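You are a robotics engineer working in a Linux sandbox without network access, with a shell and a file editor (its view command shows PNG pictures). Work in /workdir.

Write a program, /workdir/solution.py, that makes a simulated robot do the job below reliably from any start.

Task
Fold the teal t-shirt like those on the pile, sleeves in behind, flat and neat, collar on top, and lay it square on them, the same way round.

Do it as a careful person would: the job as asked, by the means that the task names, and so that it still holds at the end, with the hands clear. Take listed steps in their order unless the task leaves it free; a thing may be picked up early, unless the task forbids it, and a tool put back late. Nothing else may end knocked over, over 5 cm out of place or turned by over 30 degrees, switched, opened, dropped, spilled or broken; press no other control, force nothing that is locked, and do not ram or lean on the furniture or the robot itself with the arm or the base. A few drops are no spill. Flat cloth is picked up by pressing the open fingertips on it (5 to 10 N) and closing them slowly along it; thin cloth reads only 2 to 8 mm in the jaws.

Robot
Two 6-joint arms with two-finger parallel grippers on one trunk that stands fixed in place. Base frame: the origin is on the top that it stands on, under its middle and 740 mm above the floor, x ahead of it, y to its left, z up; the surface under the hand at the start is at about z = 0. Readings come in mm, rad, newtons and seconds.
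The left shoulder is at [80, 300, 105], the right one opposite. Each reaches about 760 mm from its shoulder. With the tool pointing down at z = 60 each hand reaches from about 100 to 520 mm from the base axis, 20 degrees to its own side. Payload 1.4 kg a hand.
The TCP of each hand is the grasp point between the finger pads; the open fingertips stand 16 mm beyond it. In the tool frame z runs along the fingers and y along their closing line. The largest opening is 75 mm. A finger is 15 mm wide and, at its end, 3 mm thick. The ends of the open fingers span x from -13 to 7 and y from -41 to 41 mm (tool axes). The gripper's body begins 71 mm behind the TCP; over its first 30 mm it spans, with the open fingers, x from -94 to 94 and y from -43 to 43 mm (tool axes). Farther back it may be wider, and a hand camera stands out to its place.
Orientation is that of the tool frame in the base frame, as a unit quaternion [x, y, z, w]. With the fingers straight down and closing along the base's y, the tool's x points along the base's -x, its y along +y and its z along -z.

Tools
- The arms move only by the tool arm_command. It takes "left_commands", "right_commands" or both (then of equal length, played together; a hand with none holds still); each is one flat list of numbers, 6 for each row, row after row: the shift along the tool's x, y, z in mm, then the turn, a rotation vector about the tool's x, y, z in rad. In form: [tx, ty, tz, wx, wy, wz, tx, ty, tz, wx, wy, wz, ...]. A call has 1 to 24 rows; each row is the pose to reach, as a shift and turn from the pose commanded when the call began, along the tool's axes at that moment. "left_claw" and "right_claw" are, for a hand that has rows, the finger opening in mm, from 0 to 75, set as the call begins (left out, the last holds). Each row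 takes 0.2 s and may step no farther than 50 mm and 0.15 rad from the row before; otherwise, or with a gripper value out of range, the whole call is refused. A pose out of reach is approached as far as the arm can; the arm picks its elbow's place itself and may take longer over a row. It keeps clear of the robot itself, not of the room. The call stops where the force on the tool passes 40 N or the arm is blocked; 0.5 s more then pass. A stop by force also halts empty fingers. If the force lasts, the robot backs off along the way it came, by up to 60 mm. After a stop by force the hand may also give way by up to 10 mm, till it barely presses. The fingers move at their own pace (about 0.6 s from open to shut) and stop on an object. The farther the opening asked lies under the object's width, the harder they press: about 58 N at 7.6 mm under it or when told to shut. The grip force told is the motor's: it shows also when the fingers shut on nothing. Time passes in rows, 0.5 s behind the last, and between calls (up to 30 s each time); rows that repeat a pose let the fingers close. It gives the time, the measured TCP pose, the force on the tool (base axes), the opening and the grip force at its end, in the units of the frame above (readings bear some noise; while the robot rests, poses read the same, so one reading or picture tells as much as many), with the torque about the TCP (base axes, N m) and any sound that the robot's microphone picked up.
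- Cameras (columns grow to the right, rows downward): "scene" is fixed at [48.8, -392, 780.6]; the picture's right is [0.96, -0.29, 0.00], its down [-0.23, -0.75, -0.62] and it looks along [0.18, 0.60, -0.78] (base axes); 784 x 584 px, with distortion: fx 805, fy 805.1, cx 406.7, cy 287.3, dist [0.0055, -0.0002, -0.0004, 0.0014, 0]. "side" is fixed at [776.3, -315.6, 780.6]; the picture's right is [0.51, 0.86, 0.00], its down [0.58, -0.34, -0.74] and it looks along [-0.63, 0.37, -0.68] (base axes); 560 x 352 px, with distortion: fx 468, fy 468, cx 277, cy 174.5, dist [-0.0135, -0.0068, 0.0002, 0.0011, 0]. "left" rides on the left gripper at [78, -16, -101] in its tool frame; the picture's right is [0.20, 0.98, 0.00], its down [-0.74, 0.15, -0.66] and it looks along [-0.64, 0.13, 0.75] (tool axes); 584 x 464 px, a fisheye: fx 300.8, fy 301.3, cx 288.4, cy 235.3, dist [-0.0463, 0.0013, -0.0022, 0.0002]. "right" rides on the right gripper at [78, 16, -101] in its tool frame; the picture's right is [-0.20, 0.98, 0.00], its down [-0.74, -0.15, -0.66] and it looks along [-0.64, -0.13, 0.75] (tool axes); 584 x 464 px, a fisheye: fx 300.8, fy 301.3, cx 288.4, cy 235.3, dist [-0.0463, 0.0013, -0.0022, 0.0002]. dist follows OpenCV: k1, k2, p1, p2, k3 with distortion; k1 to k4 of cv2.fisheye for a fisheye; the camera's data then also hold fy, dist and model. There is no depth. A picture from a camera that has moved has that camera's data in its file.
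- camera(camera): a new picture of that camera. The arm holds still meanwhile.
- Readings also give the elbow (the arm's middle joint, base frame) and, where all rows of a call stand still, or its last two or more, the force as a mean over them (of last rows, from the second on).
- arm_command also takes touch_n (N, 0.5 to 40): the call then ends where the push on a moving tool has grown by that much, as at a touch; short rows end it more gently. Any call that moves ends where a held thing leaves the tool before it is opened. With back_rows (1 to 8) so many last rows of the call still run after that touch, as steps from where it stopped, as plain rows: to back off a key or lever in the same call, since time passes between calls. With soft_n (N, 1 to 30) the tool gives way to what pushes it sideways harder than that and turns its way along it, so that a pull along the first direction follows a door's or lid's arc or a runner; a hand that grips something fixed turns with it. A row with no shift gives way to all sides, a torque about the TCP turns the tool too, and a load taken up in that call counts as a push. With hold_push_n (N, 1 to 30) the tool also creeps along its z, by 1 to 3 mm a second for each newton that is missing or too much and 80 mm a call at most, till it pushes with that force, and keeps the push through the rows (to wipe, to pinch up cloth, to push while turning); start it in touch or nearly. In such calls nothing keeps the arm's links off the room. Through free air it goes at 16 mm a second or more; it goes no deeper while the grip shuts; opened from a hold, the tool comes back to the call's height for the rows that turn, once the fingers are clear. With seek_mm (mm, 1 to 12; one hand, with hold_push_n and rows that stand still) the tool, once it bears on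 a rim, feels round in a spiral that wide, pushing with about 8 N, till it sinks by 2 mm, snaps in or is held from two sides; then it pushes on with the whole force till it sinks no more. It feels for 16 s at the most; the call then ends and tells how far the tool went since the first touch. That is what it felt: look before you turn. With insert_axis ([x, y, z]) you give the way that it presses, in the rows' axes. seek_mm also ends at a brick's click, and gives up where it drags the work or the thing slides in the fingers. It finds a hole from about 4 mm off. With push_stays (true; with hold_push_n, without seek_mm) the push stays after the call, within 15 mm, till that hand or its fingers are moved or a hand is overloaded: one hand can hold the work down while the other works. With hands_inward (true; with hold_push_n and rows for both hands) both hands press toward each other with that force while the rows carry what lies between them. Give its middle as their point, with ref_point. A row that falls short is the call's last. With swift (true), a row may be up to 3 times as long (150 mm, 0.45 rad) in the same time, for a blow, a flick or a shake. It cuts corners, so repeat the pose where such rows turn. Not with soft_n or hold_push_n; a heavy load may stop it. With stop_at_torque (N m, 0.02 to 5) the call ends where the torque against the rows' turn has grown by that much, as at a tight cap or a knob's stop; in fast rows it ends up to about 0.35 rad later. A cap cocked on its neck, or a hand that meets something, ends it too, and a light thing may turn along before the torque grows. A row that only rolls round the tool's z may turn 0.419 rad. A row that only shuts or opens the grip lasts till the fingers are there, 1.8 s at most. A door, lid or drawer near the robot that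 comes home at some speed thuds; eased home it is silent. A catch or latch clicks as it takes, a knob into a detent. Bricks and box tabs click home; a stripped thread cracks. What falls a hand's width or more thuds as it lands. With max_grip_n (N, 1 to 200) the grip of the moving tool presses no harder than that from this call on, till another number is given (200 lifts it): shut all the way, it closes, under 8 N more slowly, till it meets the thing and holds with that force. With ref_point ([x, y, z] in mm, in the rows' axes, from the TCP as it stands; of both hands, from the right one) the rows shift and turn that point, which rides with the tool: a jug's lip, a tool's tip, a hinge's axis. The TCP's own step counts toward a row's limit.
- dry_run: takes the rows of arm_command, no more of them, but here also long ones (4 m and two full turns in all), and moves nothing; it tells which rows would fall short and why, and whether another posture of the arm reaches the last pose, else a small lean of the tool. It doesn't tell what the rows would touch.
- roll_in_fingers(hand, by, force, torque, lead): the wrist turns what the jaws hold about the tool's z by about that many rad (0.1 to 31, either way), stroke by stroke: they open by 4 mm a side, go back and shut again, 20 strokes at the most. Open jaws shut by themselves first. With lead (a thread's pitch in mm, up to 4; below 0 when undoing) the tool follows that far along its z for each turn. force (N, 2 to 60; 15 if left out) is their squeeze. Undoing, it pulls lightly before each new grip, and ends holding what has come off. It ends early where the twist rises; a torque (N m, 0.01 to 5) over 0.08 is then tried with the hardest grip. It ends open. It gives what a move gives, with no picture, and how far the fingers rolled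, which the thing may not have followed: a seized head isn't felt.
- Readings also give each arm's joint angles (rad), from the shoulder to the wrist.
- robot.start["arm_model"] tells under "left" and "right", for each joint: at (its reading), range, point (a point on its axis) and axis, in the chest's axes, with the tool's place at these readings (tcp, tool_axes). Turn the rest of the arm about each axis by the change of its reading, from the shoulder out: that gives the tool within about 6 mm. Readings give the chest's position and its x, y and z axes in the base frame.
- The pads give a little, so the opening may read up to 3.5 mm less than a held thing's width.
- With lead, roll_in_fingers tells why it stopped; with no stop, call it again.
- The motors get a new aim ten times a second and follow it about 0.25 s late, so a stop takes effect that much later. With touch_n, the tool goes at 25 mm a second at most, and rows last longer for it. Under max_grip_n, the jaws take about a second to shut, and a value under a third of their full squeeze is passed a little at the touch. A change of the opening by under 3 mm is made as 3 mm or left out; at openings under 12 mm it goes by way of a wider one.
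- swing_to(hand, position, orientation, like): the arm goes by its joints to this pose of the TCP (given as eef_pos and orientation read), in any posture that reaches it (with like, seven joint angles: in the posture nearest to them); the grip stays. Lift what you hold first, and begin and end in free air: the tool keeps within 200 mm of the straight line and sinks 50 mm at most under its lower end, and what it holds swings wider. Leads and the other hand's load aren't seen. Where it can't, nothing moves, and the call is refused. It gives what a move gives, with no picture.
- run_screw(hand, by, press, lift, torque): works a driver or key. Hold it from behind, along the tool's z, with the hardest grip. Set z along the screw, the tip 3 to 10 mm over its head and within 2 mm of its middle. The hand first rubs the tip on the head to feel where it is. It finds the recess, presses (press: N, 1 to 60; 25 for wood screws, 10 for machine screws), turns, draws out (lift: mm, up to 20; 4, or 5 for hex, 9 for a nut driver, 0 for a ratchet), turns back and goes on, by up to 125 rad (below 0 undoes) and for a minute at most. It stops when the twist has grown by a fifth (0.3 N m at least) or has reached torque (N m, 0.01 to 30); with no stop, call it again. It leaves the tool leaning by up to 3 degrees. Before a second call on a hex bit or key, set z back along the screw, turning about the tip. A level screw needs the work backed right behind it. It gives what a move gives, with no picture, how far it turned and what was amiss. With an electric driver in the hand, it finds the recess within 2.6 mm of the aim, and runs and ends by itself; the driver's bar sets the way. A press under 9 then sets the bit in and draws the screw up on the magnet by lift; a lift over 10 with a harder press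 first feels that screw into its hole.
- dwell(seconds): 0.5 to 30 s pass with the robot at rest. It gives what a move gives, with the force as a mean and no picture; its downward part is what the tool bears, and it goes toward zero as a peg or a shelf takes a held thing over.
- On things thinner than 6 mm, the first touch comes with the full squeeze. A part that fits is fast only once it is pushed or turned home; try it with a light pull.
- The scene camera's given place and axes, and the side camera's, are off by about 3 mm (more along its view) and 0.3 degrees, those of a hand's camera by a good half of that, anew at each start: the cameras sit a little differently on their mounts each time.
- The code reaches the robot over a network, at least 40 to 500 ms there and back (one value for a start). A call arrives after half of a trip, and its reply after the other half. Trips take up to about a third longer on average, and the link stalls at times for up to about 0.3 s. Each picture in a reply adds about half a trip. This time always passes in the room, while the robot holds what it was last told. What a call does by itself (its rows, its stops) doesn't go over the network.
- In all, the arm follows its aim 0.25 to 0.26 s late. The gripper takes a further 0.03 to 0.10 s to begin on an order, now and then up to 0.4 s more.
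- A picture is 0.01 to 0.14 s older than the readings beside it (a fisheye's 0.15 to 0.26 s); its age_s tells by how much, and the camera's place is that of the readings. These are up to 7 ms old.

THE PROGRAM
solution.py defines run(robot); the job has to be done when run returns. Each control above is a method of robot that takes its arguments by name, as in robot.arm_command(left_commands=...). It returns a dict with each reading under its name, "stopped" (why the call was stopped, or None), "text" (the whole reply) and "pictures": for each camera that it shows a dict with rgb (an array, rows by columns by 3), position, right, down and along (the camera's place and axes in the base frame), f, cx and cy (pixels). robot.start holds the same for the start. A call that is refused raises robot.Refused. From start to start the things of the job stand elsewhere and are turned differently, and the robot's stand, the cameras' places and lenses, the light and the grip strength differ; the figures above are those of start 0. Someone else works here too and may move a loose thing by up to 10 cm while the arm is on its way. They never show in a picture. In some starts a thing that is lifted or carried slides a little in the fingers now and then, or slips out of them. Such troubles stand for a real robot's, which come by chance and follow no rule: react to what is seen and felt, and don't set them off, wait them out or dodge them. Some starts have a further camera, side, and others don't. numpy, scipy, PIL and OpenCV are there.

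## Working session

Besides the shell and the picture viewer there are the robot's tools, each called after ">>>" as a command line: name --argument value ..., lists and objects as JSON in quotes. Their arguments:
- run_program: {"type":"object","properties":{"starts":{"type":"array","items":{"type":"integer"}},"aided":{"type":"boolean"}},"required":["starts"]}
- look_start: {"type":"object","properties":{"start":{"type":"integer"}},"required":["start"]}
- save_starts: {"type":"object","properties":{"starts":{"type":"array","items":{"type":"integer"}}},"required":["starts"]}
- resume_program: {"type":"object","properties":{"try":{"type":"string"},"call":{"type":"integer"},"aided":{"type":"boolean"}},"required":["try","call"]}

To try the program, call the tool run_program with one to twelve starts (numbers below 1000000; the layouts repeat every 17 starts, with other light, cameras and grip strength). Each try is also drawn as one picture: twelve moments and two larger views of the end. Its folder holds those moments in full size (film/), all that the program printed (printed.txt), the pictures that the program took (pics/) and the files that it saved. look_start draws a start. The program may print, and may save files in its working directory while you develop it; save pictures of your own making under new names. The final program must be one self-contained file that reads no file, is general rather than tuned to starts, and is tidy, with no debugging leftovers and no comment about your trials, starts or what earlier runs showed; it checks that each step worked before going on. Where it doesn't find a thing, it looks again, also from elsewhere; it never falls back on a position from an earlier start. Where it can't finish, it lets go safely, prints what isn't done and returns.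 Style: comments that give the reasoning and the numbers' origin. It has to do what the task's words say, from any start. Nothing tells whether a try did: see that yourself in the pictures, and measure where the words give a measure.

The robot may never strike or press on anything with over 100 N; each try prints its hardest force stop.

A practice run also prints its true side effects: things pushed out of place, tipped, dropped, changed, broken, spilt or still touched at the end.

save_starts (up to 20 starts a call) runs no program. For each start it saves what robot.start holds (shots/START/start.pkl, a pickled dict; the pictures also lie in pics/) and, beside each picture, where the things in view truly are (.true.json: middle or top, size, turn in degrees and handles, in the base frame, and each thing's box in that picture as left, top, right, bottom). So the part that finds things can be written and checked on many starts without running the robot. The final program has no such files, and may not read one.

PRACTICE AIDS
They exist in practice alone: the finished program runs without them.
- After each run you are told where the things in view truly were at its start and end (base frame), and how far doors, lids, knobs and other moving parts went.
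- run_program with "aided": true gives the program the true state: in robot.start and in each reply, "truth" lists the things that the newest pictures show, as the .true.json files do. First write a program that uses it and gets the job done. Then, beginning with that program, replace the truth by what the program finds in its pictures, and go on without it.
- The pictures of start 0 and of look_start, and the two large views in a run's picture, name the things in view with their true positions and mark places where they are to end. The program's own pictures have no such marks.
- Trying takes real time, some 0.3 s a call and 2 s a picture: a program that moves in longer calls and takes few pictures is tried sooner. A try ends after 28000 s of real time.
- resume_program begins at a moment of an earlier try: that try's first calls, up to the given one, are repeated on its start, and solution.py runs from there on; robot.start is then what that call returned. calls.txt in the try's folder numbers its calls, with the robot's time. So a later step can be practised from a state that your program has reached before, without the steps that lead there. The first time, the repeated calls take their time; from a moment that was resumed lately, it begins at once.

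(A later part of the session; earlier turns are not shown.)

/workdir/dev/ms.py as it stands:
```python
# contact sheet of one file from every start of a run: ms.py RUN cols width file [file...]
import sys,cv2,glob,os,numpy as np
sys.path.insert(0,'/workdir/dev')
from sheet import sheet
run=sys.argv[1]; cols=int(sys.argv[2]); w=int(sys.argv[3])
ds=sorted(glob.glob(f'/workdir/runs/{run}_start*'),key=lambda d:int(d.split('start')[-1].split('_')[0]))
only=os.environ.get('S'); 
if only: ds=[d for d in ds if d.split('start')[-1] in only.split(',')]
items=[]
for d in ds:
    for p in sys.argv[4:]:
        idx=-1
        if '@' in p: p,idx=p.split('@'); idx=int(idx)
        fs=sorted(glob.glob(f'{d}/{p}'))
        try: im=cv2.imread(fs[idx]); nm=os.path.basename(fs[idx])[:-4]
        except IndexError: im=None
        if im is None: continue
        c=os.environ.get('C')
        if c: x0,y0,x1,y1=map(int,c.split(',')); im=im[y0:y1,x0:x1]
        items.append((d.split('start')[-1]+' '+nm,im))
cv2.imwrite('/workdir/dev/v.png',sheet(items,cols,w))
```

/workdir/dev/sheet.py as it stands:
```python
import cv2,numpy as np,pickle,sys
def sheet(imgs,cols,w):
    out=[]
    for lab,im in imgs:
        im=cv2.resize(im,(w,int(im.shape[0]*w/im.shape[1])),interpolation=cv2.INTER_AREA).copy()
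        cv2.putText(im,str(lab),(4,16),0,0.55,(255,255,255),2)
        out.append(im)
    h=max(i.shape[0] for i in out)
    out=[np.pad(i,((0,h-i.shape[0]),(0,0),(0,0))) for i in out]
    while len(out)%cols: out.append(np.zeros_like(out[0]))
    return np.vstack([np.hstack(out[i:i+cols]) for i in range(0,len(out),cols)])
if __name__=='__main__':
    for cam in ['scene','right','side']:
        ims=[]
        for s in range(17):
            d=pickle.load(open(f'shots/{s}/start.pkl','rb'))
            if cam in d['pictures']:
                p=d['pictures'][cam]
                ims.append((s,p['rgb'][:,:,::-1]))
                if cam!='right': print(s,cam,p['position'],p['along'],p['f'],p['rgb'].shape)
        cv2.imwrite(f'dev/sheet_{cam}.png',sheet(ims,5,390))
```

>>> run_program --starts '[4,21,38,55,72,89,106,123,140,157,174,191]' --aided true

```text
start 4: the program ran to its end; ended at 100 s after 51 calls; force stops 0; side effects: none; picture: runs/009_start4/film.png
truly, at the start (base frame, mm): teal t-shirt middle [402.0, 90.0, 2.0], its own corners (two of the hem, then the upper outer ends) [[134.0, 189.0, 2.0], [223.0, -132.0, 2.0], [579.0, -123.0, 3.0], [445.0, 363.0, 3.0]], the middle of its top edge [597.0, 143.0, 2.0], 100% lying open; folded yellow t-shirt middle [348.0, -330.0, 31.0], turned -66.0 degrees; folded red t-shirt middle [360.0, -333.0, 10.0], turned -69.0 degrees; button tin middle [670.0, -460.0, 146.0], turned -90.0 degrees; starch tin middle [670.0, 520.0, 159.0], turned -90.0 degrees; soap tin middle [670.0, 650.0, 139.0], turned -90.0 degrees
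truly, at the end (base frame, mm): teal t-shirt middle [346.0, -389.0, 59.0], its own corners (two of the hem, then the upper outer ends) [[431.0, -311.0, 62.0], [374.0, -305.0, 43.0], [433.0, -427.0, 60.0], [244.0, -340.0, 44.0]], the middle of its top edge [444.0, -327.0, 62.0], 23% lying open; folded yellow t-shirt middle [340.0, -346.0, 31.0], turned -74.0 degrees; folded red t-shirt middle [358.0, -338.0, 10.0], turned -72.0 degrees; starch tin middle [670.0, 520.0, 159.0], turned -90.0 degrees

start 21: the program ran to its end; ended at 93 s after 52 calls; force stops 0; side effects: none; picture: runs/009_start21/film.png
truly, at the start (base frame, mm): teal t-shirt middle [402.0, 90.0, 2.0], its own corners (two of the hem, then the upper outer ends) [[134.0, 189.0, 2.0], [223.0, -132.0, 2.0], [579.0, -123.0, 3.0], [445.0, 363.0, 3.0]], the middle of its top edge [597.0, 143.0, 2.0], 100% lying open; folded yellow t-shirt middle [348.0, -330.0, 31.0], turned -66.0 degrees; folded red t-shirt middle [360.0, -333.0, 10.0], turned -69.0 degrees; button tin middle [670.0, -460.0, 146.0], turned -90.0 degrees; starch tin middle [670.0, 520.0, 159.0], turned -90.0 degrees; soap tin middle [670.0, 650.0, 139.0], turned -90.0 degrees
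truly, at the end (base frame, mm): teal t-shirt middle [353.0, -394.0, 62.0], its own corners (two of the hem, then the upper outer ends) [[391.0, -342.0, 53.0], [389.0, -324.0, 46.0], [388.0, -351.0, 62.0], [384.0, -340.0, 67.0]], the middle of its top edge [463.0, -364.0, 32.0], 20% lying open; folded yellow t-shirt middle [293.0, -382.0, 31.0], turned -91.0 degrees; folded red t-shirt middle [342.0, -354.0, 10.0], turned -80.0 degrees; starch tin middle [670.0, 520.0, 159.0], turned -90.0 degrees

start 38: the program ran to its end; ended at 95 s after 51 calls; force stops 0; side effects: none; picture: runs/009_start38/film.png
truly, at the start (base frame, mm): teal t-shirt middle [402.0, 90.0, 2.0], its own corners (two of the hem, then the upper outer ends) [[134.0, 189.0, 2.0], [223.0, -132.0, 2.0], [579.0, -123.0, 3.0], [445.0, 363.0, 3.0]], the middle of its top edge [597.0, 143.0, 2.0], 100% lying open; folded yellow t-shirt middle [348.0, -330.0, 31.0], turned -66.0 degrees; folded red t-shirt middle [360.0, -333.0, 10.0], turned -69.0 degrees; button tin middle [670.0, -460.0, 146.0], turned -90.0 degrees; starch tin middle [670.0, 520.0, 159.0], turned -90.0 degrees; soap tin middle [670.0, 650.0, 139.0], turned -90.0 degrees
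truly, at the end (base frame, mm): teal t-shirt middle [380.0, -315.0, 49.0], its own corners (two of the hem, then the upper outer ends) [[406.0, -236.0, 46.0], [270.0, -420.0, 44.0], [458.0, -275.0, 14.0], [454.0, -259.0, 43.0]], the middle of its top edge [453.0, -213.0, 5.0], 32% lying open; folded yellow t-shirt middle [344.0, -334.0, 31.0], turned -69.0 degrees; folded red t-shirt middle [360.0, -334.0, 10.0], turned -69.0 degrees; starch tin middle [670.0, 520.0, 159.0], turned -90.0 degrees

start 55: the program ran to its end; ended at 84 s after 52 calls; force stops 0; side effects: none; picture: runs/009_start55/film.png
truly, at the start (base frame, mm): teal t-shirt middle [402.0, 90.0, 2.0], its own corners (two of the hem, then the upper outer ends) [[134.0, 189.0, 2.0], [223.0, -132.0, 2.0], [579.0, -123.0, 3.0], [445.0, 363.0, 3.0]], the middle of its top edge [597.0, 143.0, 2.0], 100% lying open; folded yellow t-shirt middle [348.0, -330.0, 31.0], turned -66.0 degrees; folded red t-shirt middle [360.0, -333.0, 10.0], turned -69.0 degrees; button tin middle [670.0, -460.0, 146.0], turned -90.0 degrees; starch tin middle [670.0, 520.0, 159.0], turned -90.0 degrees; soap tin middle [670.0, 650.0, 139.0], turned -90.0 degrees
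truly, at the end (base frame, mm): teal t-shirt middle [344.0, -365.0, 57.0], its own corners (two of the hem, then the upper outer ends) [[365.0, -297.0, 54.0], [369.0, -261.0, 42.0], [429.0, -406.0, 50.0], [440.0, -268.0, 23.0]], the middle of its top edge [441.0, -417.0, 49.0], 27% lying open; folded yellow t-shirt middle [319.0, -373.0, 31.0], turned -76.0 degrees; folded red t-shirt middle [357.0, -339.0, 10.0], turned -71.0 degrees; starch tin middle [670.0, 520.0, 159.0], turned -90.0 degrees

start 72: the program ran to its end; ended at 78 s after 51 calls; force stops 0; side effects: none; picture: runs/009_start72/film.png
truly, at the start (base frame, mm): teal t-shirt middle [402.0, 90.0, 2.0], its own corners (two of the hem, then the upper outer ends) [[134.0, 189.0, 2.0], [223.0, -132.0, 2.0], [579.0, -123.0, 3.0], [445.0, 363.0, 3.0]], the middle of its top edge [597.0, 143.0, 2.0], 100% lying open; folded yellow t-shirt middle [348.0, -330.0, 31.0], turned -66.0 degrees; folded red t-shirt middle [360.0, -333.0, 10.0], turned -69.0 degrees; button tin middle [670.0, -460.0, 146.0], turned -90.0 degrees; starch tin middle [670.0, 520.0, 159.0], turned -90.0 degrees; soap tin middle [670.0, 650.0, 139.0], turned -90.0 degrees
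truly, at the end (base frame, mm): teal t-shirt middle [322.0, -342.0, 57.0], its own corners (two of the hem, then the upper outer ends) [[403.0, -398.0, 43.0], [386.0, -234.0, 51.0], [363.0, -380.0, 47.0], [420.0, -265.0, 44.0]], the middle of its top edge [428.0, -384.0, 51.0], 26% lying open; folded yellow t-shirt middle [347.0, -332.0, 31.0], turned -67.0 degrees; folded red t-shirt middle [360.0, -334.0, 10.0], turned -69.0 degrees; starch tin middle [670.0, 520.0, 159.0], turned -90.0 degrees

start 89: the program ran to its end; ended at 81 s after 51 calls; force stops 0; side effects: none; picture: runs/009_start89/film.png
truly, at the start (base frame, mm): teal t-shirt middle [402.0, 90.0, 2.0], its own corners (two of the hem, then the upper outer ends) [[134.0, 189.0, 2.0], [223.0, -132.0, 2.0], [579.0, -123.0, 3.0], [445.0, 363.0, 3.0]], the middle of its top edge [597.0, 143.0, 2.0], 100% lying open; folded yellow t-shirt middle [348.0, -330.0, 31.0], turned -66.0 degrees; folded red t-shirt middle [360.0, -333.0, 10.0], turned -69.0 degrees; button tin middle [670.0, -460.0, 146.0], turned -90.0 degrees; starch tin middle [670.0, 520.0, 159.0], turned -90.0 degrees; soap tin middle [670.0, 650.0, 139.0], turned -90.0 degrees
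truly, at the end (base frame, mm): teal t-shirt middle [349.0, -365.0, 57.0], its own corners (two of the hem, then the upper outer ends) [[444.0, -332.0, 47.0], [350.0, -260.0, 46.0], [460.0, -397.0, 46.0], [425.0, -258.0, 42.0]], the middle of its top edge [458.0, -427.0, 41.0], 29% lying open; folded yellow t-shirt middle [334.0, -360.0, 31.0], turned -76.0 degrees; folded red t-shirt middle [357.0, -343.0, 10.0], turned -73.0 degrees; starch tin middle [670.0, 520.0, 159.0], turned -90.0 degrees

start 106: the program ran to its end; ended at 84 s after 51 calls; force stops 0; side effects: none; picture: runs/009_start106/film.png
truly, at the start (base frame, mm): teal t-shirt middle [402.0, 90.0, 2.0], its own corners (two of the hem, then the upper outer ends) [[134.0, 189.0, 2.0], [223.0, -132.0, 2.0], [579.0, -123.0, 3.0], [445.0, 363.0, 3.0]], the middle of its top edge [597.0, 143.0, 2.0], 100% lying open; folded yellow t-shirt middle [348.0, -330.0, 31.0], turned -66.0 degrees; folded red t-shirt middle [360.0, -333.0, 10.0], turned -69.0 degrees; button tin middle [670.0, -460.0, 146.0], turned -90.0 degrees; starch tin middle [670.0, 520.0, 159.0], turned -90.0 degrees; soap tin middle [670.0, 650.0, 139.0], turned -90.0 degrees
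truly, at the end (base frame, mm): teal t-shirt middle [373.0, -358.0, 50.0], its own corners (two of the hem, then the upper outer ends) [[240.0, -286.0, 43.0], [323.0, -366.0, 45.0], [496.0, -367.0, 5.0], [474.0, -279.0, 5.0]], the middle of its top edge [501.0, -293.0, 2.0], 32% lying open; folded yellow t-shirt middle [347.0, -334.0, 31.0], turned -69.0 degrees; folded red t-shirt middle [360.0, -334.0, 10.0], turned -69.0 degrees; starch tin middle [670.0, 520.0, 159.0], turned -90.0 degrees

start 123: the program ran to its end; ended at 66 s after 36 calls; force stops 0; side effects: none; picture: runs/009_start123/film.png
truly, at the start (base frame, mm): teal t-shirt middle [402.0, 90.0, 2.0], its own corners (two of the hem, then the upper outer ends) [[134.0, 189.0, 2.0], [223.0, -132.0, 2.0], [579.0, -123.0, 3.0], [445.0, 363.0, 3.0]], the middle of its top edge [597.0, 143.0, 2.0], 100% lying open; folded yellow t-shirt middle [348.0, -330.0, 31.0], turned -66.0 degrees; folded red t-shirt middle [360.0, -333.0, 10.0], turned -69.0 degrees; button tin middle [670.0, -460.0, 146.0], turned -90.0 degrees; starch tin middle [670.0, 520.0, 159.0], turned -90.0 degrees; soap tin middle [670.0, 650.0, 139.0], turned -90.0 degrees
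truly, at the end (base frame, mm): teal t-shirt middle [463.0, 117.0, 14.0], its own corners (two of the hem, then the upper outer ends) [[279.0, 213.0, 2.0], [288.0, 62.0, 2.0], [603.0, 65.0, 1.0], [553.0, 194.0, 1.0]], the middle of its top edge [631.0, 150.0, 2.0], 39% lying open; folded yellow t-shirt middle [348.0, -330.0, 31.0], turned -66.0 degrees; folded red t-shirt middle [360.0, -333.0, 10.0], turned -69.0 degrees

start 140: the program ran to its end; ended at 94 s after 61 calls; force stops 0; side effects: none; picture: runs/009_start140/film.png
truly, at the start (base frame, mm): teal t-shirt middle [402.0, 90.0, 2.0], its own corners (two of the hem, then the upper outer ends) [[134.0, 189.0, 2.0], [223.0, -132.0, 2.0], [579.0, -123.0, 3.0], [445.0, 363.0, 3.0]], the middle of its top edge [597.0, 143.0, 2.0], 100% lying open; folded yellow t-shirt middle [348.0, -330.0, 31.0], turned -66.0 degrees; folded red t-shirt middle [360.0, -333.0, 10.0], turned -69.0 degrees; button tin middle [670.0, -460.0, 146.0], turned -90.0 degrees; starch tin middle [670.0, 520.0, 159.0], turned -90.0 degrees; soap tin middle [670.0, 650.0, 139.0], turned -90.0 degrees
truly, at the end (base frame, mm): teal t-shirt middle [379.0, -339.0, 41.0], its own corners (two of the hem, then the upper outer ends) [[483.0, -221.0, 10.0], [432.0, -372.0, 43.0], [426.0, -376.0, 43.0], [448.0, -205.0, 1.0]], the middle of its top edge [479.0, -363.0, 24.0], 38% lying open; folded yellow t-shirt middle [348.0, -330.0, 31.0], turned -66.0 degrees; folded red t-shirt middle [360.0, -333.0, 10.0], turned -69.0 degrees

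start 157: the program ran to its end; ended at 115 s after 61 calls; force stops 0; side effects: none; picture: runs/009_start157/film.png
truly, at the start (base frame, mm): teal t-shirt middle [402.0, 90.0, 2.0], its own corners (two of the hem, then the upper outer ends) [[134.0, 189.0, 2.0], [223.0, -132.0, 2.0], [579.0, -123.0, 3.0], [445.0, 363.0, 3.0]], the middle of its top edge [597.0, 143.0, 2.0], 100% lying open; folded yellow t-shirt middle [348.0, -330.0, 31.0], turned -66.0 degrees; folded red t-shirt middle [360.0, -333.0, 10.0], turned -69.0 degrees; button tin middle [670.0, -460.0, 146.0], turned -90.0 degrees; starch tin middle [670.0, 520.0, 159.0], turned -90.0 degrees; soap tin middle [670.0, 650.0, 139.0], turned -90.0 degrees
truly, at the end (base frame, mm): teal t-shirt middle [367.0, -336.0, 44.0], its own corners (two of the hem, then the upper outer ends) [[468.0, -221.0, 8.0], [403.0, -328.0, 43.0], [426.0, -353.0, 43.0], [451.0, -188.0, 1.0]], the middle of its top edge [471.0, -375.0, 33.0], 36% lying open; folded yellow t-shirt middle [340.0, -339.0, 31.0], turned -70.0 degrees; folded red t-shirt middle [359.0, -335.0, 10.0], turned -70.0 degrees; starch tin middle [670.0, 520.0, 159.0], turned -90.0 degrees

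start 174: the program ran to its end; ended at 108 s after 58 calls; force stops 0; side effects: none; picture: runs/009_start174/film.png
truly, at the start (base frame, mm): teal t-shirt middle [402.0, 90.0, 2.0], its own corners (two of the hem, then the upper outer ends) [[134.0, 189.0, 2.0], [223.0, -132.0, 2.0], [579.0, -123.0, 3.0], [445.0, 363.0, 3.0]], the middle of its top edge [597.0, 143.0, 2.0], 100% lying open; folded yellow t-shirt middle [348.0, -330.0, 31.0], turned -66.0 degrees; folded red t-shirt middle [360.0, -333.0, 10.0], turned -69.0 degrees; button tin middle [670.0, -460.0, 146.0], turned -90.0 degrees; starch tin middle [670.0, 520.0, 159.0], turned -90.0 degrees; soap tin middle [670.0, 650.0, 139.0], turned -90.0 degrees
truly, at the end (base frame, mm): teal t-shirt middle [357.0, -333.0, 44.0], its own corners (two of the hem, then the upper outer ends) [[450.0, -202.0, 2.0], [397.0, -355.0, 50.0], [387.0, -367.0, 49.0], [406.0, -134.0, 1.0]], the middle of its top edge [461.0, -369.0, 29.0], 38% lying open; folded yellow t-shirt middle [327.0, -355.0, 31.0], turned -76.0 degrees; folded red t-shirt middle [355.0, -340.0, 10.0], turned -72.0 degrees

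start 191: the program ran to its end; ended at 91 s after 58 calls; force stops 0; side effects: none; picture: runs/009_start191/film.png
truly, at the start (base frame, mm): teal t-shirt middle [402.0, 90.0, 2.0], its own corners (two of the hem, then the upper outer ends) [[134.0, 189.0, 2.0], [223.0, -132.0, 2.0], [579.0, -123.0, 3.0], [445.0, 363.0, 3.0]], the middle of its top edge [597.0, 143.0, 2.0], 100% lying open; folded yellow t-shirt middle [348.0, -330.0, 31.0], turned -66.0 degrees; folded red t-shirt middle [360.0, -333.0, 10.0], turned -69.0 degrees; button tin middle [670.0, -460.0, 146.0], turned -90.0 degrees; starch tin middle [670.0, 520.0, 159.0], turned -90.0 degrees; soap tin middle [670.0, 650.0, 139.0], turned -90.0 degrees
truly, at the end (base frame, mm): teal t-shirt middle [344.0, -324.0, 44.0], its own corners (two of the hem, then the upper outer ends) [[418.0, -177.0, 3.0], [402.0, -359.0, 55.0], [395.0, -341.0, 42.0], [358.0, -122.0, 3.0]], the middle of its top edge [459.0, -342.0, 43.0], 40% lying open; folded yellow t-shirt middle [341.0, -338.0, 31.0], turned -70.0 degrees; folded red t-shirt middle [359.0, -335.0, 10.0], turned -70.0 degrees; starch tin middle [670.0, 520.0, 159.0], turned -90.0 degrees
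```

```bash
cd /workdir/dev; python3 ms.py 009 4 400 half.png; cp v.png v1.png; python3 ms.py 009 4 400 end.png; cd ../runs; for s in 4 21 38 55 72 89 106 123 140 157 174 191; do echo == $s; grep -E "shut|own (top|half)|gave|cut|dry .*short|off" 009_start$s/log.txt | sed -E 's/tip .* gap/gap/' | tr '\n' '|' | sed -E 's/ +/ /g' | cut -c1-900; echo; done
```

```text
== 4
 dry right hand would fall short: row 5, 6 (row 5: the arm would meet the other arm; short by 20.0 mm and 0.035 rad; another posture of the arm reaches the last pose)| shut l t 19.8 gap 3.5 12.0| shut r t 19.8 gap 3.9 12.1| off [[-2.0, -1.0, 1.0], [3.0, -7.0, 3.0]]|cut short: None ['right hand out of reach, approached as far as the arm can: row 9 (row 9: the arm would meet the other arm; short by 12.0 mm and 0.0 rad)']| shut l t 36.4 gap 2.3 6.6| shut r t 36.4 gap 3.5 14.1| off [[-2.0, -5.0, 3.0], [1.0, -5.0, 2.0]]| shut l t 53.3 gap 5.9 37.1| shut r t 53.3 gap 0.0 37.7| off [[5.0, 1.0, -1.0], [4.0, -3.0, -6.0]]| own top [[293, 75], [251, 62], [373, -63], [326, 89]] z [2, 30, 31, 166] neck [415 -2] top 205.0 open 0.2| own half [[260, 115], [229, 84], [326, -5], [164, 124]] z [2, 4, 6, 1] neck [364 83] top 59.0 open 0.2| shut l t 82.0 gap 0.0 38.5| shut r t 82.0 gap 6.2 17.6| off [[2.0, 8

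== 21
 dry left hand would fall short: row 7, 8 (row 7: the arm would meet the other arm; short by 19.0 mm and 0.0 rad; another posture of the arm reaches the last pose)| shut l t 17.0 gap 3.2 22.1| shut r t 17.0 gap 3.4 12.8| off [[0.0, 3.0, 3.0], [2.0, -7.0, -1.0]]|cut short: None ['right hand out of reach, approached as far as the arm can: row 10 (row 10: the arm would meet the other arm; short by 25.0 mm and 0.0 rad)']| shut l t 32.9 gap 2.5 8.0| shut r t 32.9 gap 3.6 10.7| off [[-3.0, -1.0, 2.0], [-2.0, -5.0, -3.0]]| shut l t 55.6 gap 6.7 24.8| shut r t 55.6 gap 0.0 31.3| off [[-1.0, 0.0, -3.0], [2.0, -2.0, -6.0]]| own top [[314, 23], [300, 39], [333, 24], [360, 31]] z [9, 1, 19, 22] neck [433 -29] top 204.0 open 0.1| own half [[289, 75], [278, 92], [303, 75], [310, 82]] z [6, 1, 11, 17] neck [351 -1] top 46.0 open 0.2| shut l t 77.5 gap 0.0 34.3| shut r t 77.5 gap 6.7 39.2| off [[-1.0, -

== 38
 shut l t 18.3 gap 3.4 16.3| shut r t 18.3 gap 4.2 13.8| off [[-1.0, -2.0, -0.0], [2.0, -7.0, 4.0]]| shut l t 40.9 gap 4.2 10.8| shut r t 40.9 gap 3.4 15.5| off [[-1.0, -1.0, 1.0], [-2.0, -3.0, 2.0]]|cut short: None ['left hand out of reach, approached as far as the arm can: row 3 (row 3: the arm would meet the other arm; short by 11.0 mm and 0.0 rad)', 'right hand out of reach, approached as far as the arm can: row 3 (row 3: the arm would meet the other arm; short by 14.0 mm and 0.0 rad)']| shut l t 60.2 gap 7.2 22.7| shut r t 60.2 gap 0.0 38.5| off [[-1.0, 3.0, 1.0], [1.0, -2.0, -6.0]]| own top [[296, 100], [135, 3], [344, -11], [369, -10]] z [2, 7, 1, 9] neck [423 14] top 174.0 open 0.3| own half [[268, 124], [98, 39], [307, 11], [320, 20]] z [1, 10, 1, 14] neck [370 50] top 58.0 open 0.3| shut l t 83.6 gap 0.0 38.8| shut r t 83.6 gap 4.2 50.9| off [[3.0, -0.0, -7.0]]|

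== 55
 dry left hand would fall short: row 7, 8 (row 7: the arm would meet the other arm; short by 13.0 mm and 0.0 rad; another posture of the arm reaches the last pose)| shut l t 13.7 gap 2.9 49.9| shut r t 13.7 gap 2.9 49.9| off [[-1.0, 3.0, 3.0], [4.0, -7.0, 1.0]]|cut short: None ['right hand out of reach, approached as far as the arm can: row 10 (row 10: the arm would meet the other arm; short by 23.0 mm and 0.0 rad)']| shut l t 29.9 gap 3.6 15.9| shut r t 29.9 gap 1.9 50.2| off [[0.0, -6.0, 6.0], [-3.0, -1.0, -3.0]]| shut l t 49.5 gap 8.4 35.8| shut r t 49.5 gap 0.0 28.5| off [[0.0, -1.0, -1.0], [0.0, -2.0, -6.0]]| own top [[325, 59], [211, 2], [335, -66], [404, 83]] z [6, 3, 1, 1] neck [428 -17] top 157.0 open 0.2| own half [[297, 104], [200, 59], [317, -17], [379, 107]] z [1, 1, 1, 1] neck [354 3] top 68.0 open 0.2| shut l t 72.5 gap 0.0 37.5| shut r t 72.5 gap 4.3 50.4| off [[3.0, 8.0,

== 72
 dry left hand would fall short: row 7, 8 (row 7: the arm would meet the other arm; short by 13.0 mm and 0.0 rad; another posture of the arm reaches the last pose)| shut l t 16.7 gap 3.2 18.7| shut r t 16.7 gap 3.7 11.4| off [[3.0, 6.0, 3.0], [2.0, -6.0, -0.0]]|cut short: None ['right hand out of reach, approached as far as the arm can: row 10 (row 10: the arm would meet the other arm; short by 15.0 mm and 0.0 rad)']|cut short: None ['left hand out of reach, approached as far as the arm can: row 5 (row 5: the arm would meet the other arm; short by 11.0 mm and 0.035 rad)']| shut l t 28.5 gap 2.7 49.7| shut r t 28.5 gap 4.9 49.9| off [[3.0, -9.0, 4.0], [-5.0, -4.0, -2.0]]| shut l t 46.6 gap 7.5 22.5| shut r t 46.6 gap 0.0 35.2| off [[-4.0, -0.0, -0.0], [3.0, -3.0, -7.0]]| own top [[315, -67], [251, 49], [350, -24], [394, 52]] z [50, 2, 59, 1] neck [412 -11] top 194.0 open 0.2|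 own half [[2

== 89
 dry right hand would fall short: row 5 (row 5: the arm would meet the other arm; short by 11.0 mm and 0.0 rad; another posture of the arm reaches the last pose)| shut l t 17.4 gap 3.5 12.4| shut r t 17.4 gap 3.8 14.2| off [[0.0, 2.0, -1.0], [2.0, -7.0, -2.0]]|cut short: None ['right hand out of reach, approached as far as the arm can: row 10 (row 10: the arm would meet the other arm; short by 13.0 mm and 0.0 rad)']| shut l t 29.5 gap 2.9 50.1| shut r t 29.5 gap 6.1 32.9| off [[-3.0, 6.0, 1.0], [-2.0, -2.0, -3.0]]| shut l t 48.0 gap 6.7 9.9| shut r t 48.0 gap 0.0 36.7| off [[-3.0, -2.0, -1.0], [1.0, 0.0, -12.0]]| own top [[289, -42], [260, 67], [324, -61], [392, 51]] z [2, 10, 1, 1] neck [417 -44] top 197.0 open 0.2| own half [[240, 21], [267, 135], [285, -15], [350, 89]] z [2, 4, 1, 1] neck [340 -12] top 59.0 open 0.3| shut l t 70.0 gap 0.0 37.8| shut r t 70.0 gap 5.1 50.3| off [[-1.0, 

== 106
 dry left hand would fall short: row 7, 8 (row 7: the arm would meet the other arm; short by 12.0 mm and 0.0 rad; another posture of the arm reaches the last pose)| shut l t 17.1 gap 3.7 12.5| shut r t 17.1 gap 3.7 9.3| off [[-2.0, 1.0, 0.0], [3.0, -7.0, 1.0]]|cut short: None ['right hand out of reach, approached as far as the arm can: row 9 (row 9: the arm would meet the other arm; short by 22.0 mm and 0.0 rad)']| shut l t 27.8 gap 2.7 50.6| shut r t 27.8 gap 0.0 38.1| off [[-0.0, -10.0, 3.0], [-2.0, -0.0, -2.0]]| shut l t 47.1 gap 6.8 26.6| shut r t 47.1 gap 0.0 38.4| off [[-7.0, -3.0, 1.0], [2.0, -5.0, -6.0]]| own top [[320, 133], [308, 28], [403, -124], [435, -15]] z [111, 91, 2, 1] neck [469 -14] top 200.0 open 0.2| own half [[171, 178], [225, 49], [356, -100], [403, -1]] z [2, 8, 1, 1] neck [437 -8] top 54.0 open 0.3| shut l t 73.3 gap 0.0 38.4| shut r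 t 73.3 gap 8.8 16.5| off [[5.

== 123
 dry left hand would fall short: row 7, 8 (row 7: the arm would meet the other arm; short by 12.0 mm and 0.0 rad; another posture of the arm reaches the last pose)| shut l t 16.6 gap 3.2 15.7| shut r t 16.6 gap 3.8 11.7| off [[0.0, 4.0, 3.0], [4.0, -6.0, 2.0]]|cut short: None ['right hand out of reach, approached as far as the arm can: row 10 (row 10: the arm would meet the other arm; short by 22.0 mm and 0.0 rad)']| shut l t 32.0 gap 3.5 14.7| shut r t 32.0 gap 0.0 39.0| off [[-1.0, -8.0, 5.0], [-5.0, -0.0, -2.0]]| shut l t 59.3 gap 3.5 8.5| shut r t 59.3 gap 0.0 38.6| off [[6.0, -1.0, 2.0], [1.0, -2.0, -4.0]]| own top [[150, 147], [197, 20], [422, -80], [408, 57]] z [2, 94, 1, 1] neck [472 -6] top 108.0 open 0.4|gave up no plan arc|

== 140
 shut l t 20.1 gap 4.0 11.9| shut r t 20.1 gap 4.3 14.9| off [[-0.0, 2.0, 2.0], [1.0, -2.0, -5.0]]| own top [[223, 163], [217, -166], [247, -177], [263, 188]] z [2, 3, 25, 25] neck [336 1] top 196.0 open 0.3| shut l t 44.0 gap 7.0 28.2| shut r t 44.0 gap 5.9 37.7| off [[0.0, -1.0, -0.0], [6.0, -5.0, 2.0]]| own top [[282, -52], [292, -122], [286, -150], [246, -70]] z [105, 2, 1, 64] neck [317 -43] top 194.0 open 0.2| shut l t 62.4 gap 4.3 19.5| shut r t 62.4 gap 7.0 26.7| off [[0.0, 0.0, -2.0], [-11.0, 5.0, 1.0]]| own top [[176, 8], [105, 8], [105, -38], [166, -36]] z [4, 73, 50, 1] neck [115 80] top 187.0 open 0.1| own half [[384, 12], [340, 4], [301, 13], [342, 0]] z [2, 20, 5, 1] neck [414 0] top 42.0 open 0.3| shut l t 82.8 gap 0.0 35.0| shut r t 82.8 gap 8.2 30.7| off [[-6.0, -0.0, -6.0]]|

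== 157
 shut l t 23.3 gap 3.8 11.5| shut r t 23.3 gap 3.8 10.0| off [[-2.0, 1.0, -3.0], [-2.0, -1.0, 1.0]]| own top [[222, 167], [210, -158], [244, -183], [244, 167]] z [4, 4, 20, 23] neck [341 5] top 201.0 open 0.3| shut l t 54.1 gap 5.8 37.9| shut r t 54.1 gap 8.0 10.3| off [[1.0, 2.0, 4.0], [0.0, -1.0, 0.0]]| own top [[273, -45], [277, -124], [355, -139], [232, -91]] z [91, 2, 2, 29] neck [308 -24] top 179.0 open 0.2| shut l t 75.9 gap 3.2 49.9| shut r t 75.9 gap 6.1 27.9| off [[4.0, 1.0, 3.0], [-8.0, 4.0, -6.0]]| own top [[196, 1], [96, -28], [122, -21], [206, -70]] z [5, 29, 44, 1] neck [124 76] top 185.0 open 0.2| own half [[387, -8], [293, 29], [324, 8], [333, -53]] z [2, 9, 11, 1] neck [413 0] top 44.0 open 0.3| shut l t 101.4 gap 0.0 38.3| shut r t 101.4 gap 6.4 32.5| off [[-5.0, 2.0, -1.0]]|

== 174
cut short: None ['right hand out of reach, approached as far as the arm can: row 8 (row 8: the arm would meet the other arm; short by 20.0 mm and 0.017 rad)']| dry left hand would fall short: row 2 (row 2: the arm would meet the other arm; short by 23.0 mm and 0.0 rad; no clear posture reaches the last pose from here; it does with the tool turned by [-0.244, -0.052, -0.087] rad about the base axes)| shut l t 20.9 gap 3.1 50.4| shut r t 20.9 gap 4.1 13.6| off [[3.0, 3.0, 2.0], [1.0, -1.0, -4.0]]|cut short: None ['right hand out of reach, approached as far as the arm can: row 2 (row 2: the arm would meet the other arm; short by 19.0 mm and 0.017 rad)']|cut short: None ['right hand out of reach, approached as far as the arm can: row 2 (row 2: the arm would meet the other arm; short by 11.0 mm and 0.0 rad)']| shut l t 37.0 gap 4.6 13.9| shut r t 37.0 gap 3.6 49.3| off [[-2.0, 1.0, -3.0], [2.

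== 191
cut short: None ['left hand out of reach, approached as far as the arm can: row 8 (row 8: the arm would meet the other arm; short by 12.0 mm and 0.07 rad)', 'right hand out of reach, approached as far as the arm can: row 8 (row 8: the arm would meet the other arm; short by 27.0 mm and 0.035 rad)']| dry left hand would fall short: row 2, 3 (row 2: the arm would meet the other arm; short by 28.0 mm and 0.0 rad; no clear posture reaches the last pose from here; it does with the tool turned by [-0.244, -0.07, -0.087] rad about the base axes)|cut short: None ['left hand out of reach, approached as far as the arm can: row 1 (row 1: the arm would meet the other arm; short by 13.0 mm and 0.017 rad)']| shut l t 12.6 gap 0.0 38.7| shut r t 12.6 gap 0.0 38.7| off [[12.0, -11.0, 45.0], [-16.0, -13.0, 57.0]]|cut short: stopped in row 2 (left hand): the arm was blocked (arm near the other arm); the co
```

View /workdir/dev/v1.png

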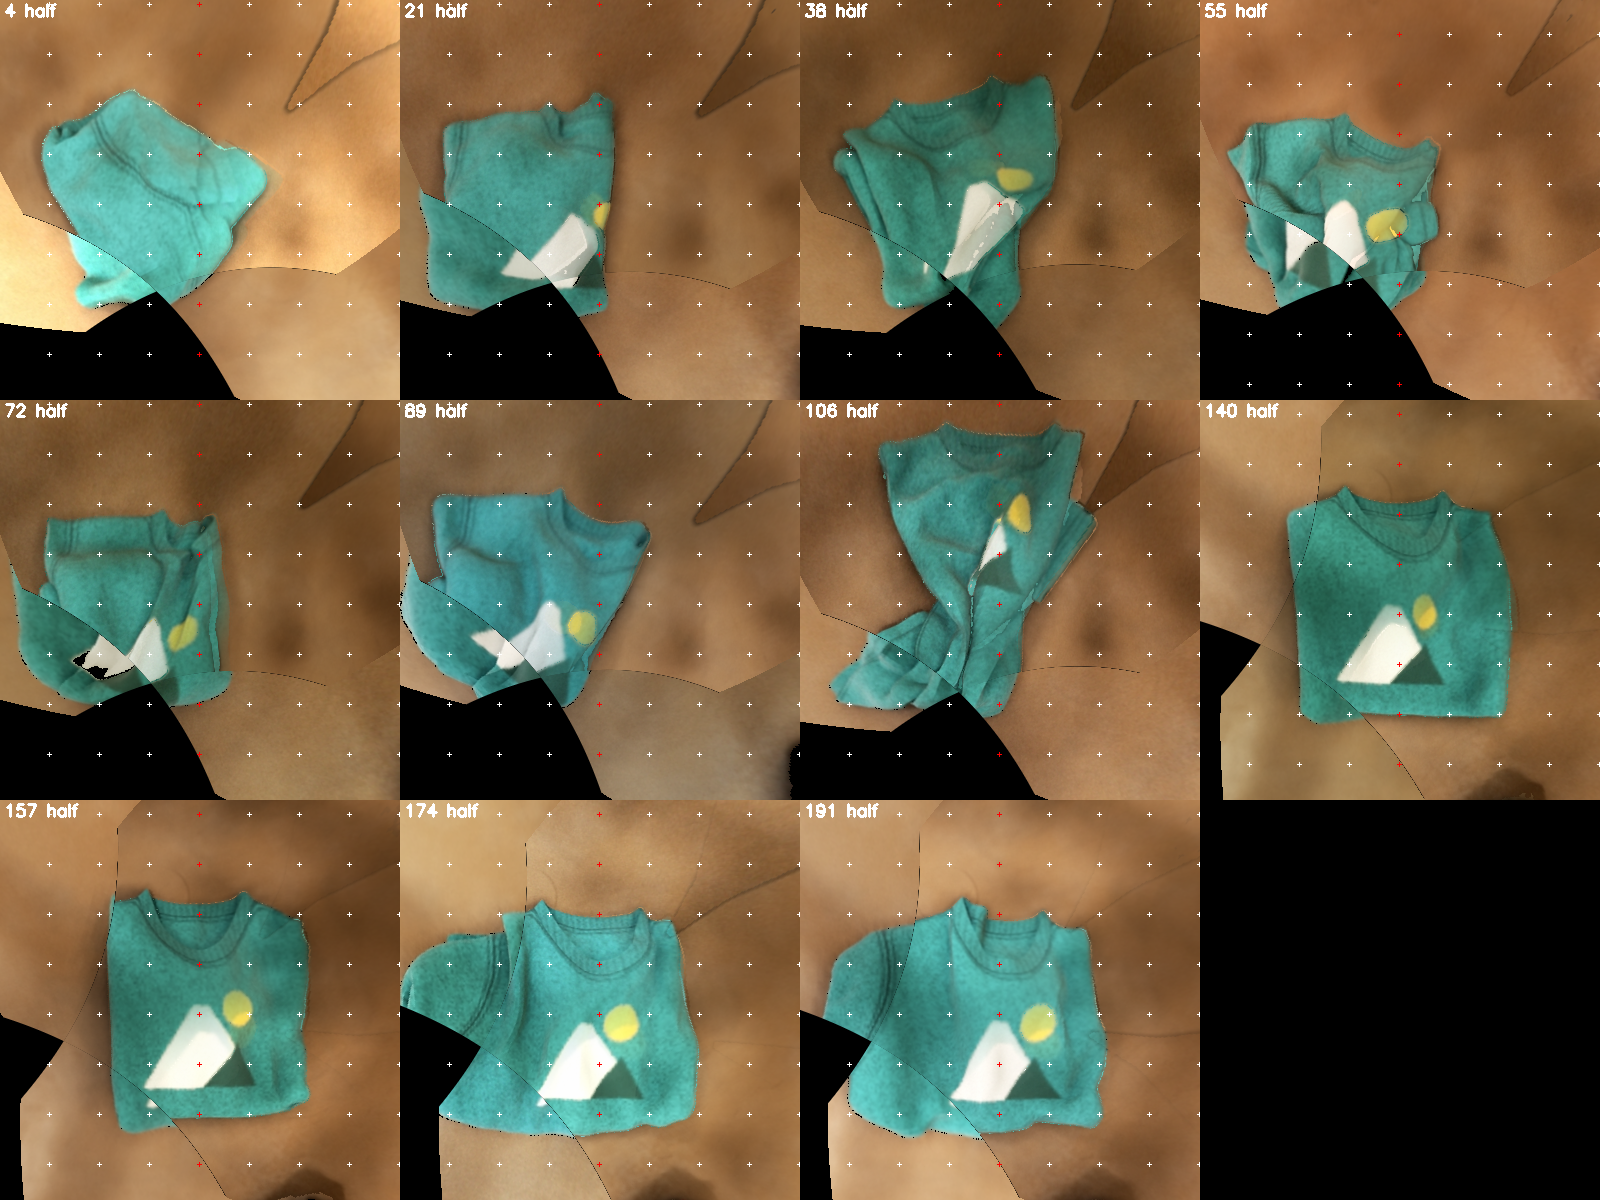

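View /workdir/dev/v.png

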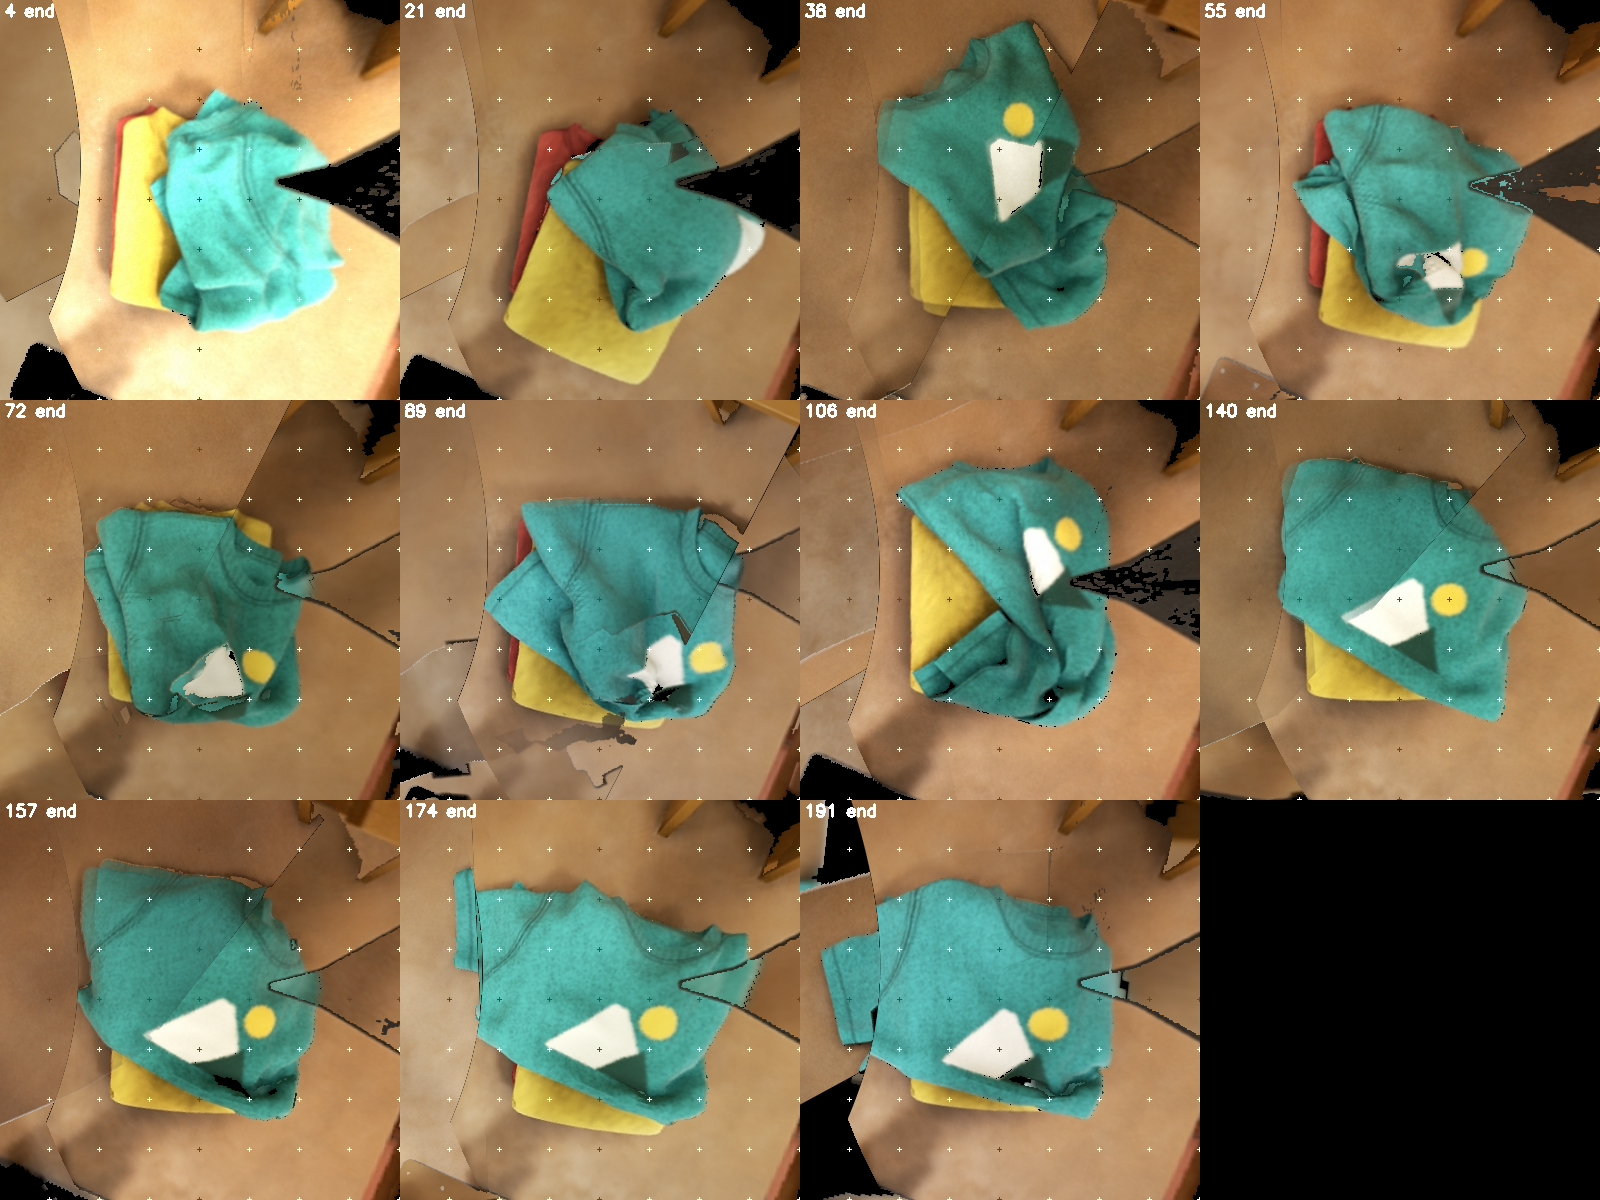

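```bash
cd /workdir/runs/009_start140; ls film; tail -n 12 calls.txt | cut -c1-120; grep -E "own|corner|hitch|plan|  end" log.txt | cut -c1-200; cd /workdir/dev; python3 - <<'E'
import cv2,glob
from sheet import sheet
it=[]
for s in (140,157):
    fs=sorted(glob.glob(f'/workdir/runs/009_start{s}/film/*'))
    it+=[(f'{s} '+f.split('/')[-1],cv2.imread(f)) for f in fs[-5:]]
    print(cv2.imread(fs[-1]).shape)
cv2.imwrite('v.png',sheet(it,4,480))
E
```

```text
00_0s.png
01_12s.png
02_20s.png
03_29s.png
04_42s.png
05_47s.png
06_62s.png
07_65s.png
08_77s.png
09_88s.png
10_94s.png
11_94s.png
50 79.1 s arm_command
51 79.3 s dry_run
52 81.2 s arm_command
53 82.8 s arm_command
54 88.0 s arm_command
55 89.0 s arm_command
56 90.1 s arm_command
57 91.8 s arm_command
58 92.0 s camera
59 93.7 s arm_command
60 93.9 s camera
61 94.2 s camera
half plan [('left', 28, [351.0, 191.0, 4.0], -75, 10), ('right', 16, [409.0, -21.0, 4.0], -75, 0)] 0.2
   own top [[223, 163], [217, -166], [247, -177], [263, 188]] z [2, 3, 25, 25] neck [336   1] top 196.0 open 0.3
  down l t 29.6 tip [215.3 -56.2  18.1] lag [1.5 5.9 4.4] [ 0.5 -0.4 -0.4] F [0.5 1.6 2.2] gap 3.8 10.9
  down r t 29.6 tip [ 429.4 -120.1   11.5] lag [-2.   0.6 -1.9] [-0.5  0.8  0.1] F [-2.4  0.8  0. ] gap 4.0 14.1
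   own side [[58, 81], [312, -126], [301, -150], [17, 59]] z [2, 2, 1, 1] neck [216  24] top 35.0 open 0.5
side plan [('right', 10, [243.0, -49.0, 6.0], 75, 20), ('left', 16, [283.0, 100.0, 6.0], -105, 20)] 0.2
   own top [[282, -52], [292, -122], [286, -150], [246, -70]] z [105, 2, 1, 64] neck [317 -43] top 194.0 open 0.2
  down l t 50.3 tip [301.3  92.5  15.7] lag [ 4.5 -4.5  1.9] [-1.  -0.9 -0.5] F [ 6.8 -2.1  1.6] gap 7.0 28.1
  down r t 50.3 tip [260.9 -50.4  18.3] lag [3.7 3.1 5.6] [ 1.1 -0.9  0. ] F [2.4 1.  2.2] gap 5.8 36.6
   own side [[177, 16], [291, -123], [288, -149], [168, -30]] z [2, 2, 1, 1] neck [211  29] top 44.0 open 0.4
side plan [('right', 10, [410.0, -94.0, 6.0], 75, 20), ('left', 12, [451.0, 56.0, 6.0], -105, 20)] 0.2
   own top [[176, 8], [105, 8], [105, -38], [166, -36]] z [4, 73, 50, 1] neck [115  80] top 187.0 open 0.1
  down l t 68.8 tip [433.   59.3  14.8] lag [-4.  0.  1.] [ 0.6  0.4 -0. ] F [-5.1  3.1 -1.3] gap 3.4 50.6
  down r t 68.8 tip [395.4 -89.9  13.9] lag [-1.6  1.2  0.9] [0.3 0.1 0.2] F [-6.9 -2.6 -1. ] gap 7.0 26.3
   own side [[177, 7], [161, -36], [134, -64], [166, -36]] z [2, 20, 5, 1] neck [202  26] top 42.0 open 0.3
   own half [[384, 12], [340, 4], [301, 13], [342, 0]] z [2, 20, 5, 1] neck [414   0] top 42.0 open 0.3
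corner [ 201.5 -104. ]
hitch 42.2
  end l t 88.0 tip [290.5 319.7 150.2] lag [ 0.2 -0.1  0. ] [ 0.1 -0.1  0. ] F [ 1.5 -0.6  1.4] gap 0.0 34.6
  end r t 88.0 tip [ 294.7 -435.5   53.5] lag [ 0.8  2.5 -1.8] [ 0.4 -0.1  0.4] F [ 0.3 -0.4 -0.7] gap 7.4 27.6
   own end [[168, 45], [60, -73], [53, -74], [142, 74]] z [10, 43, 43, 1] neck [106 -83] top 72.0 open 0.4
(400, 640, 3)
(400, 640, 3)
```

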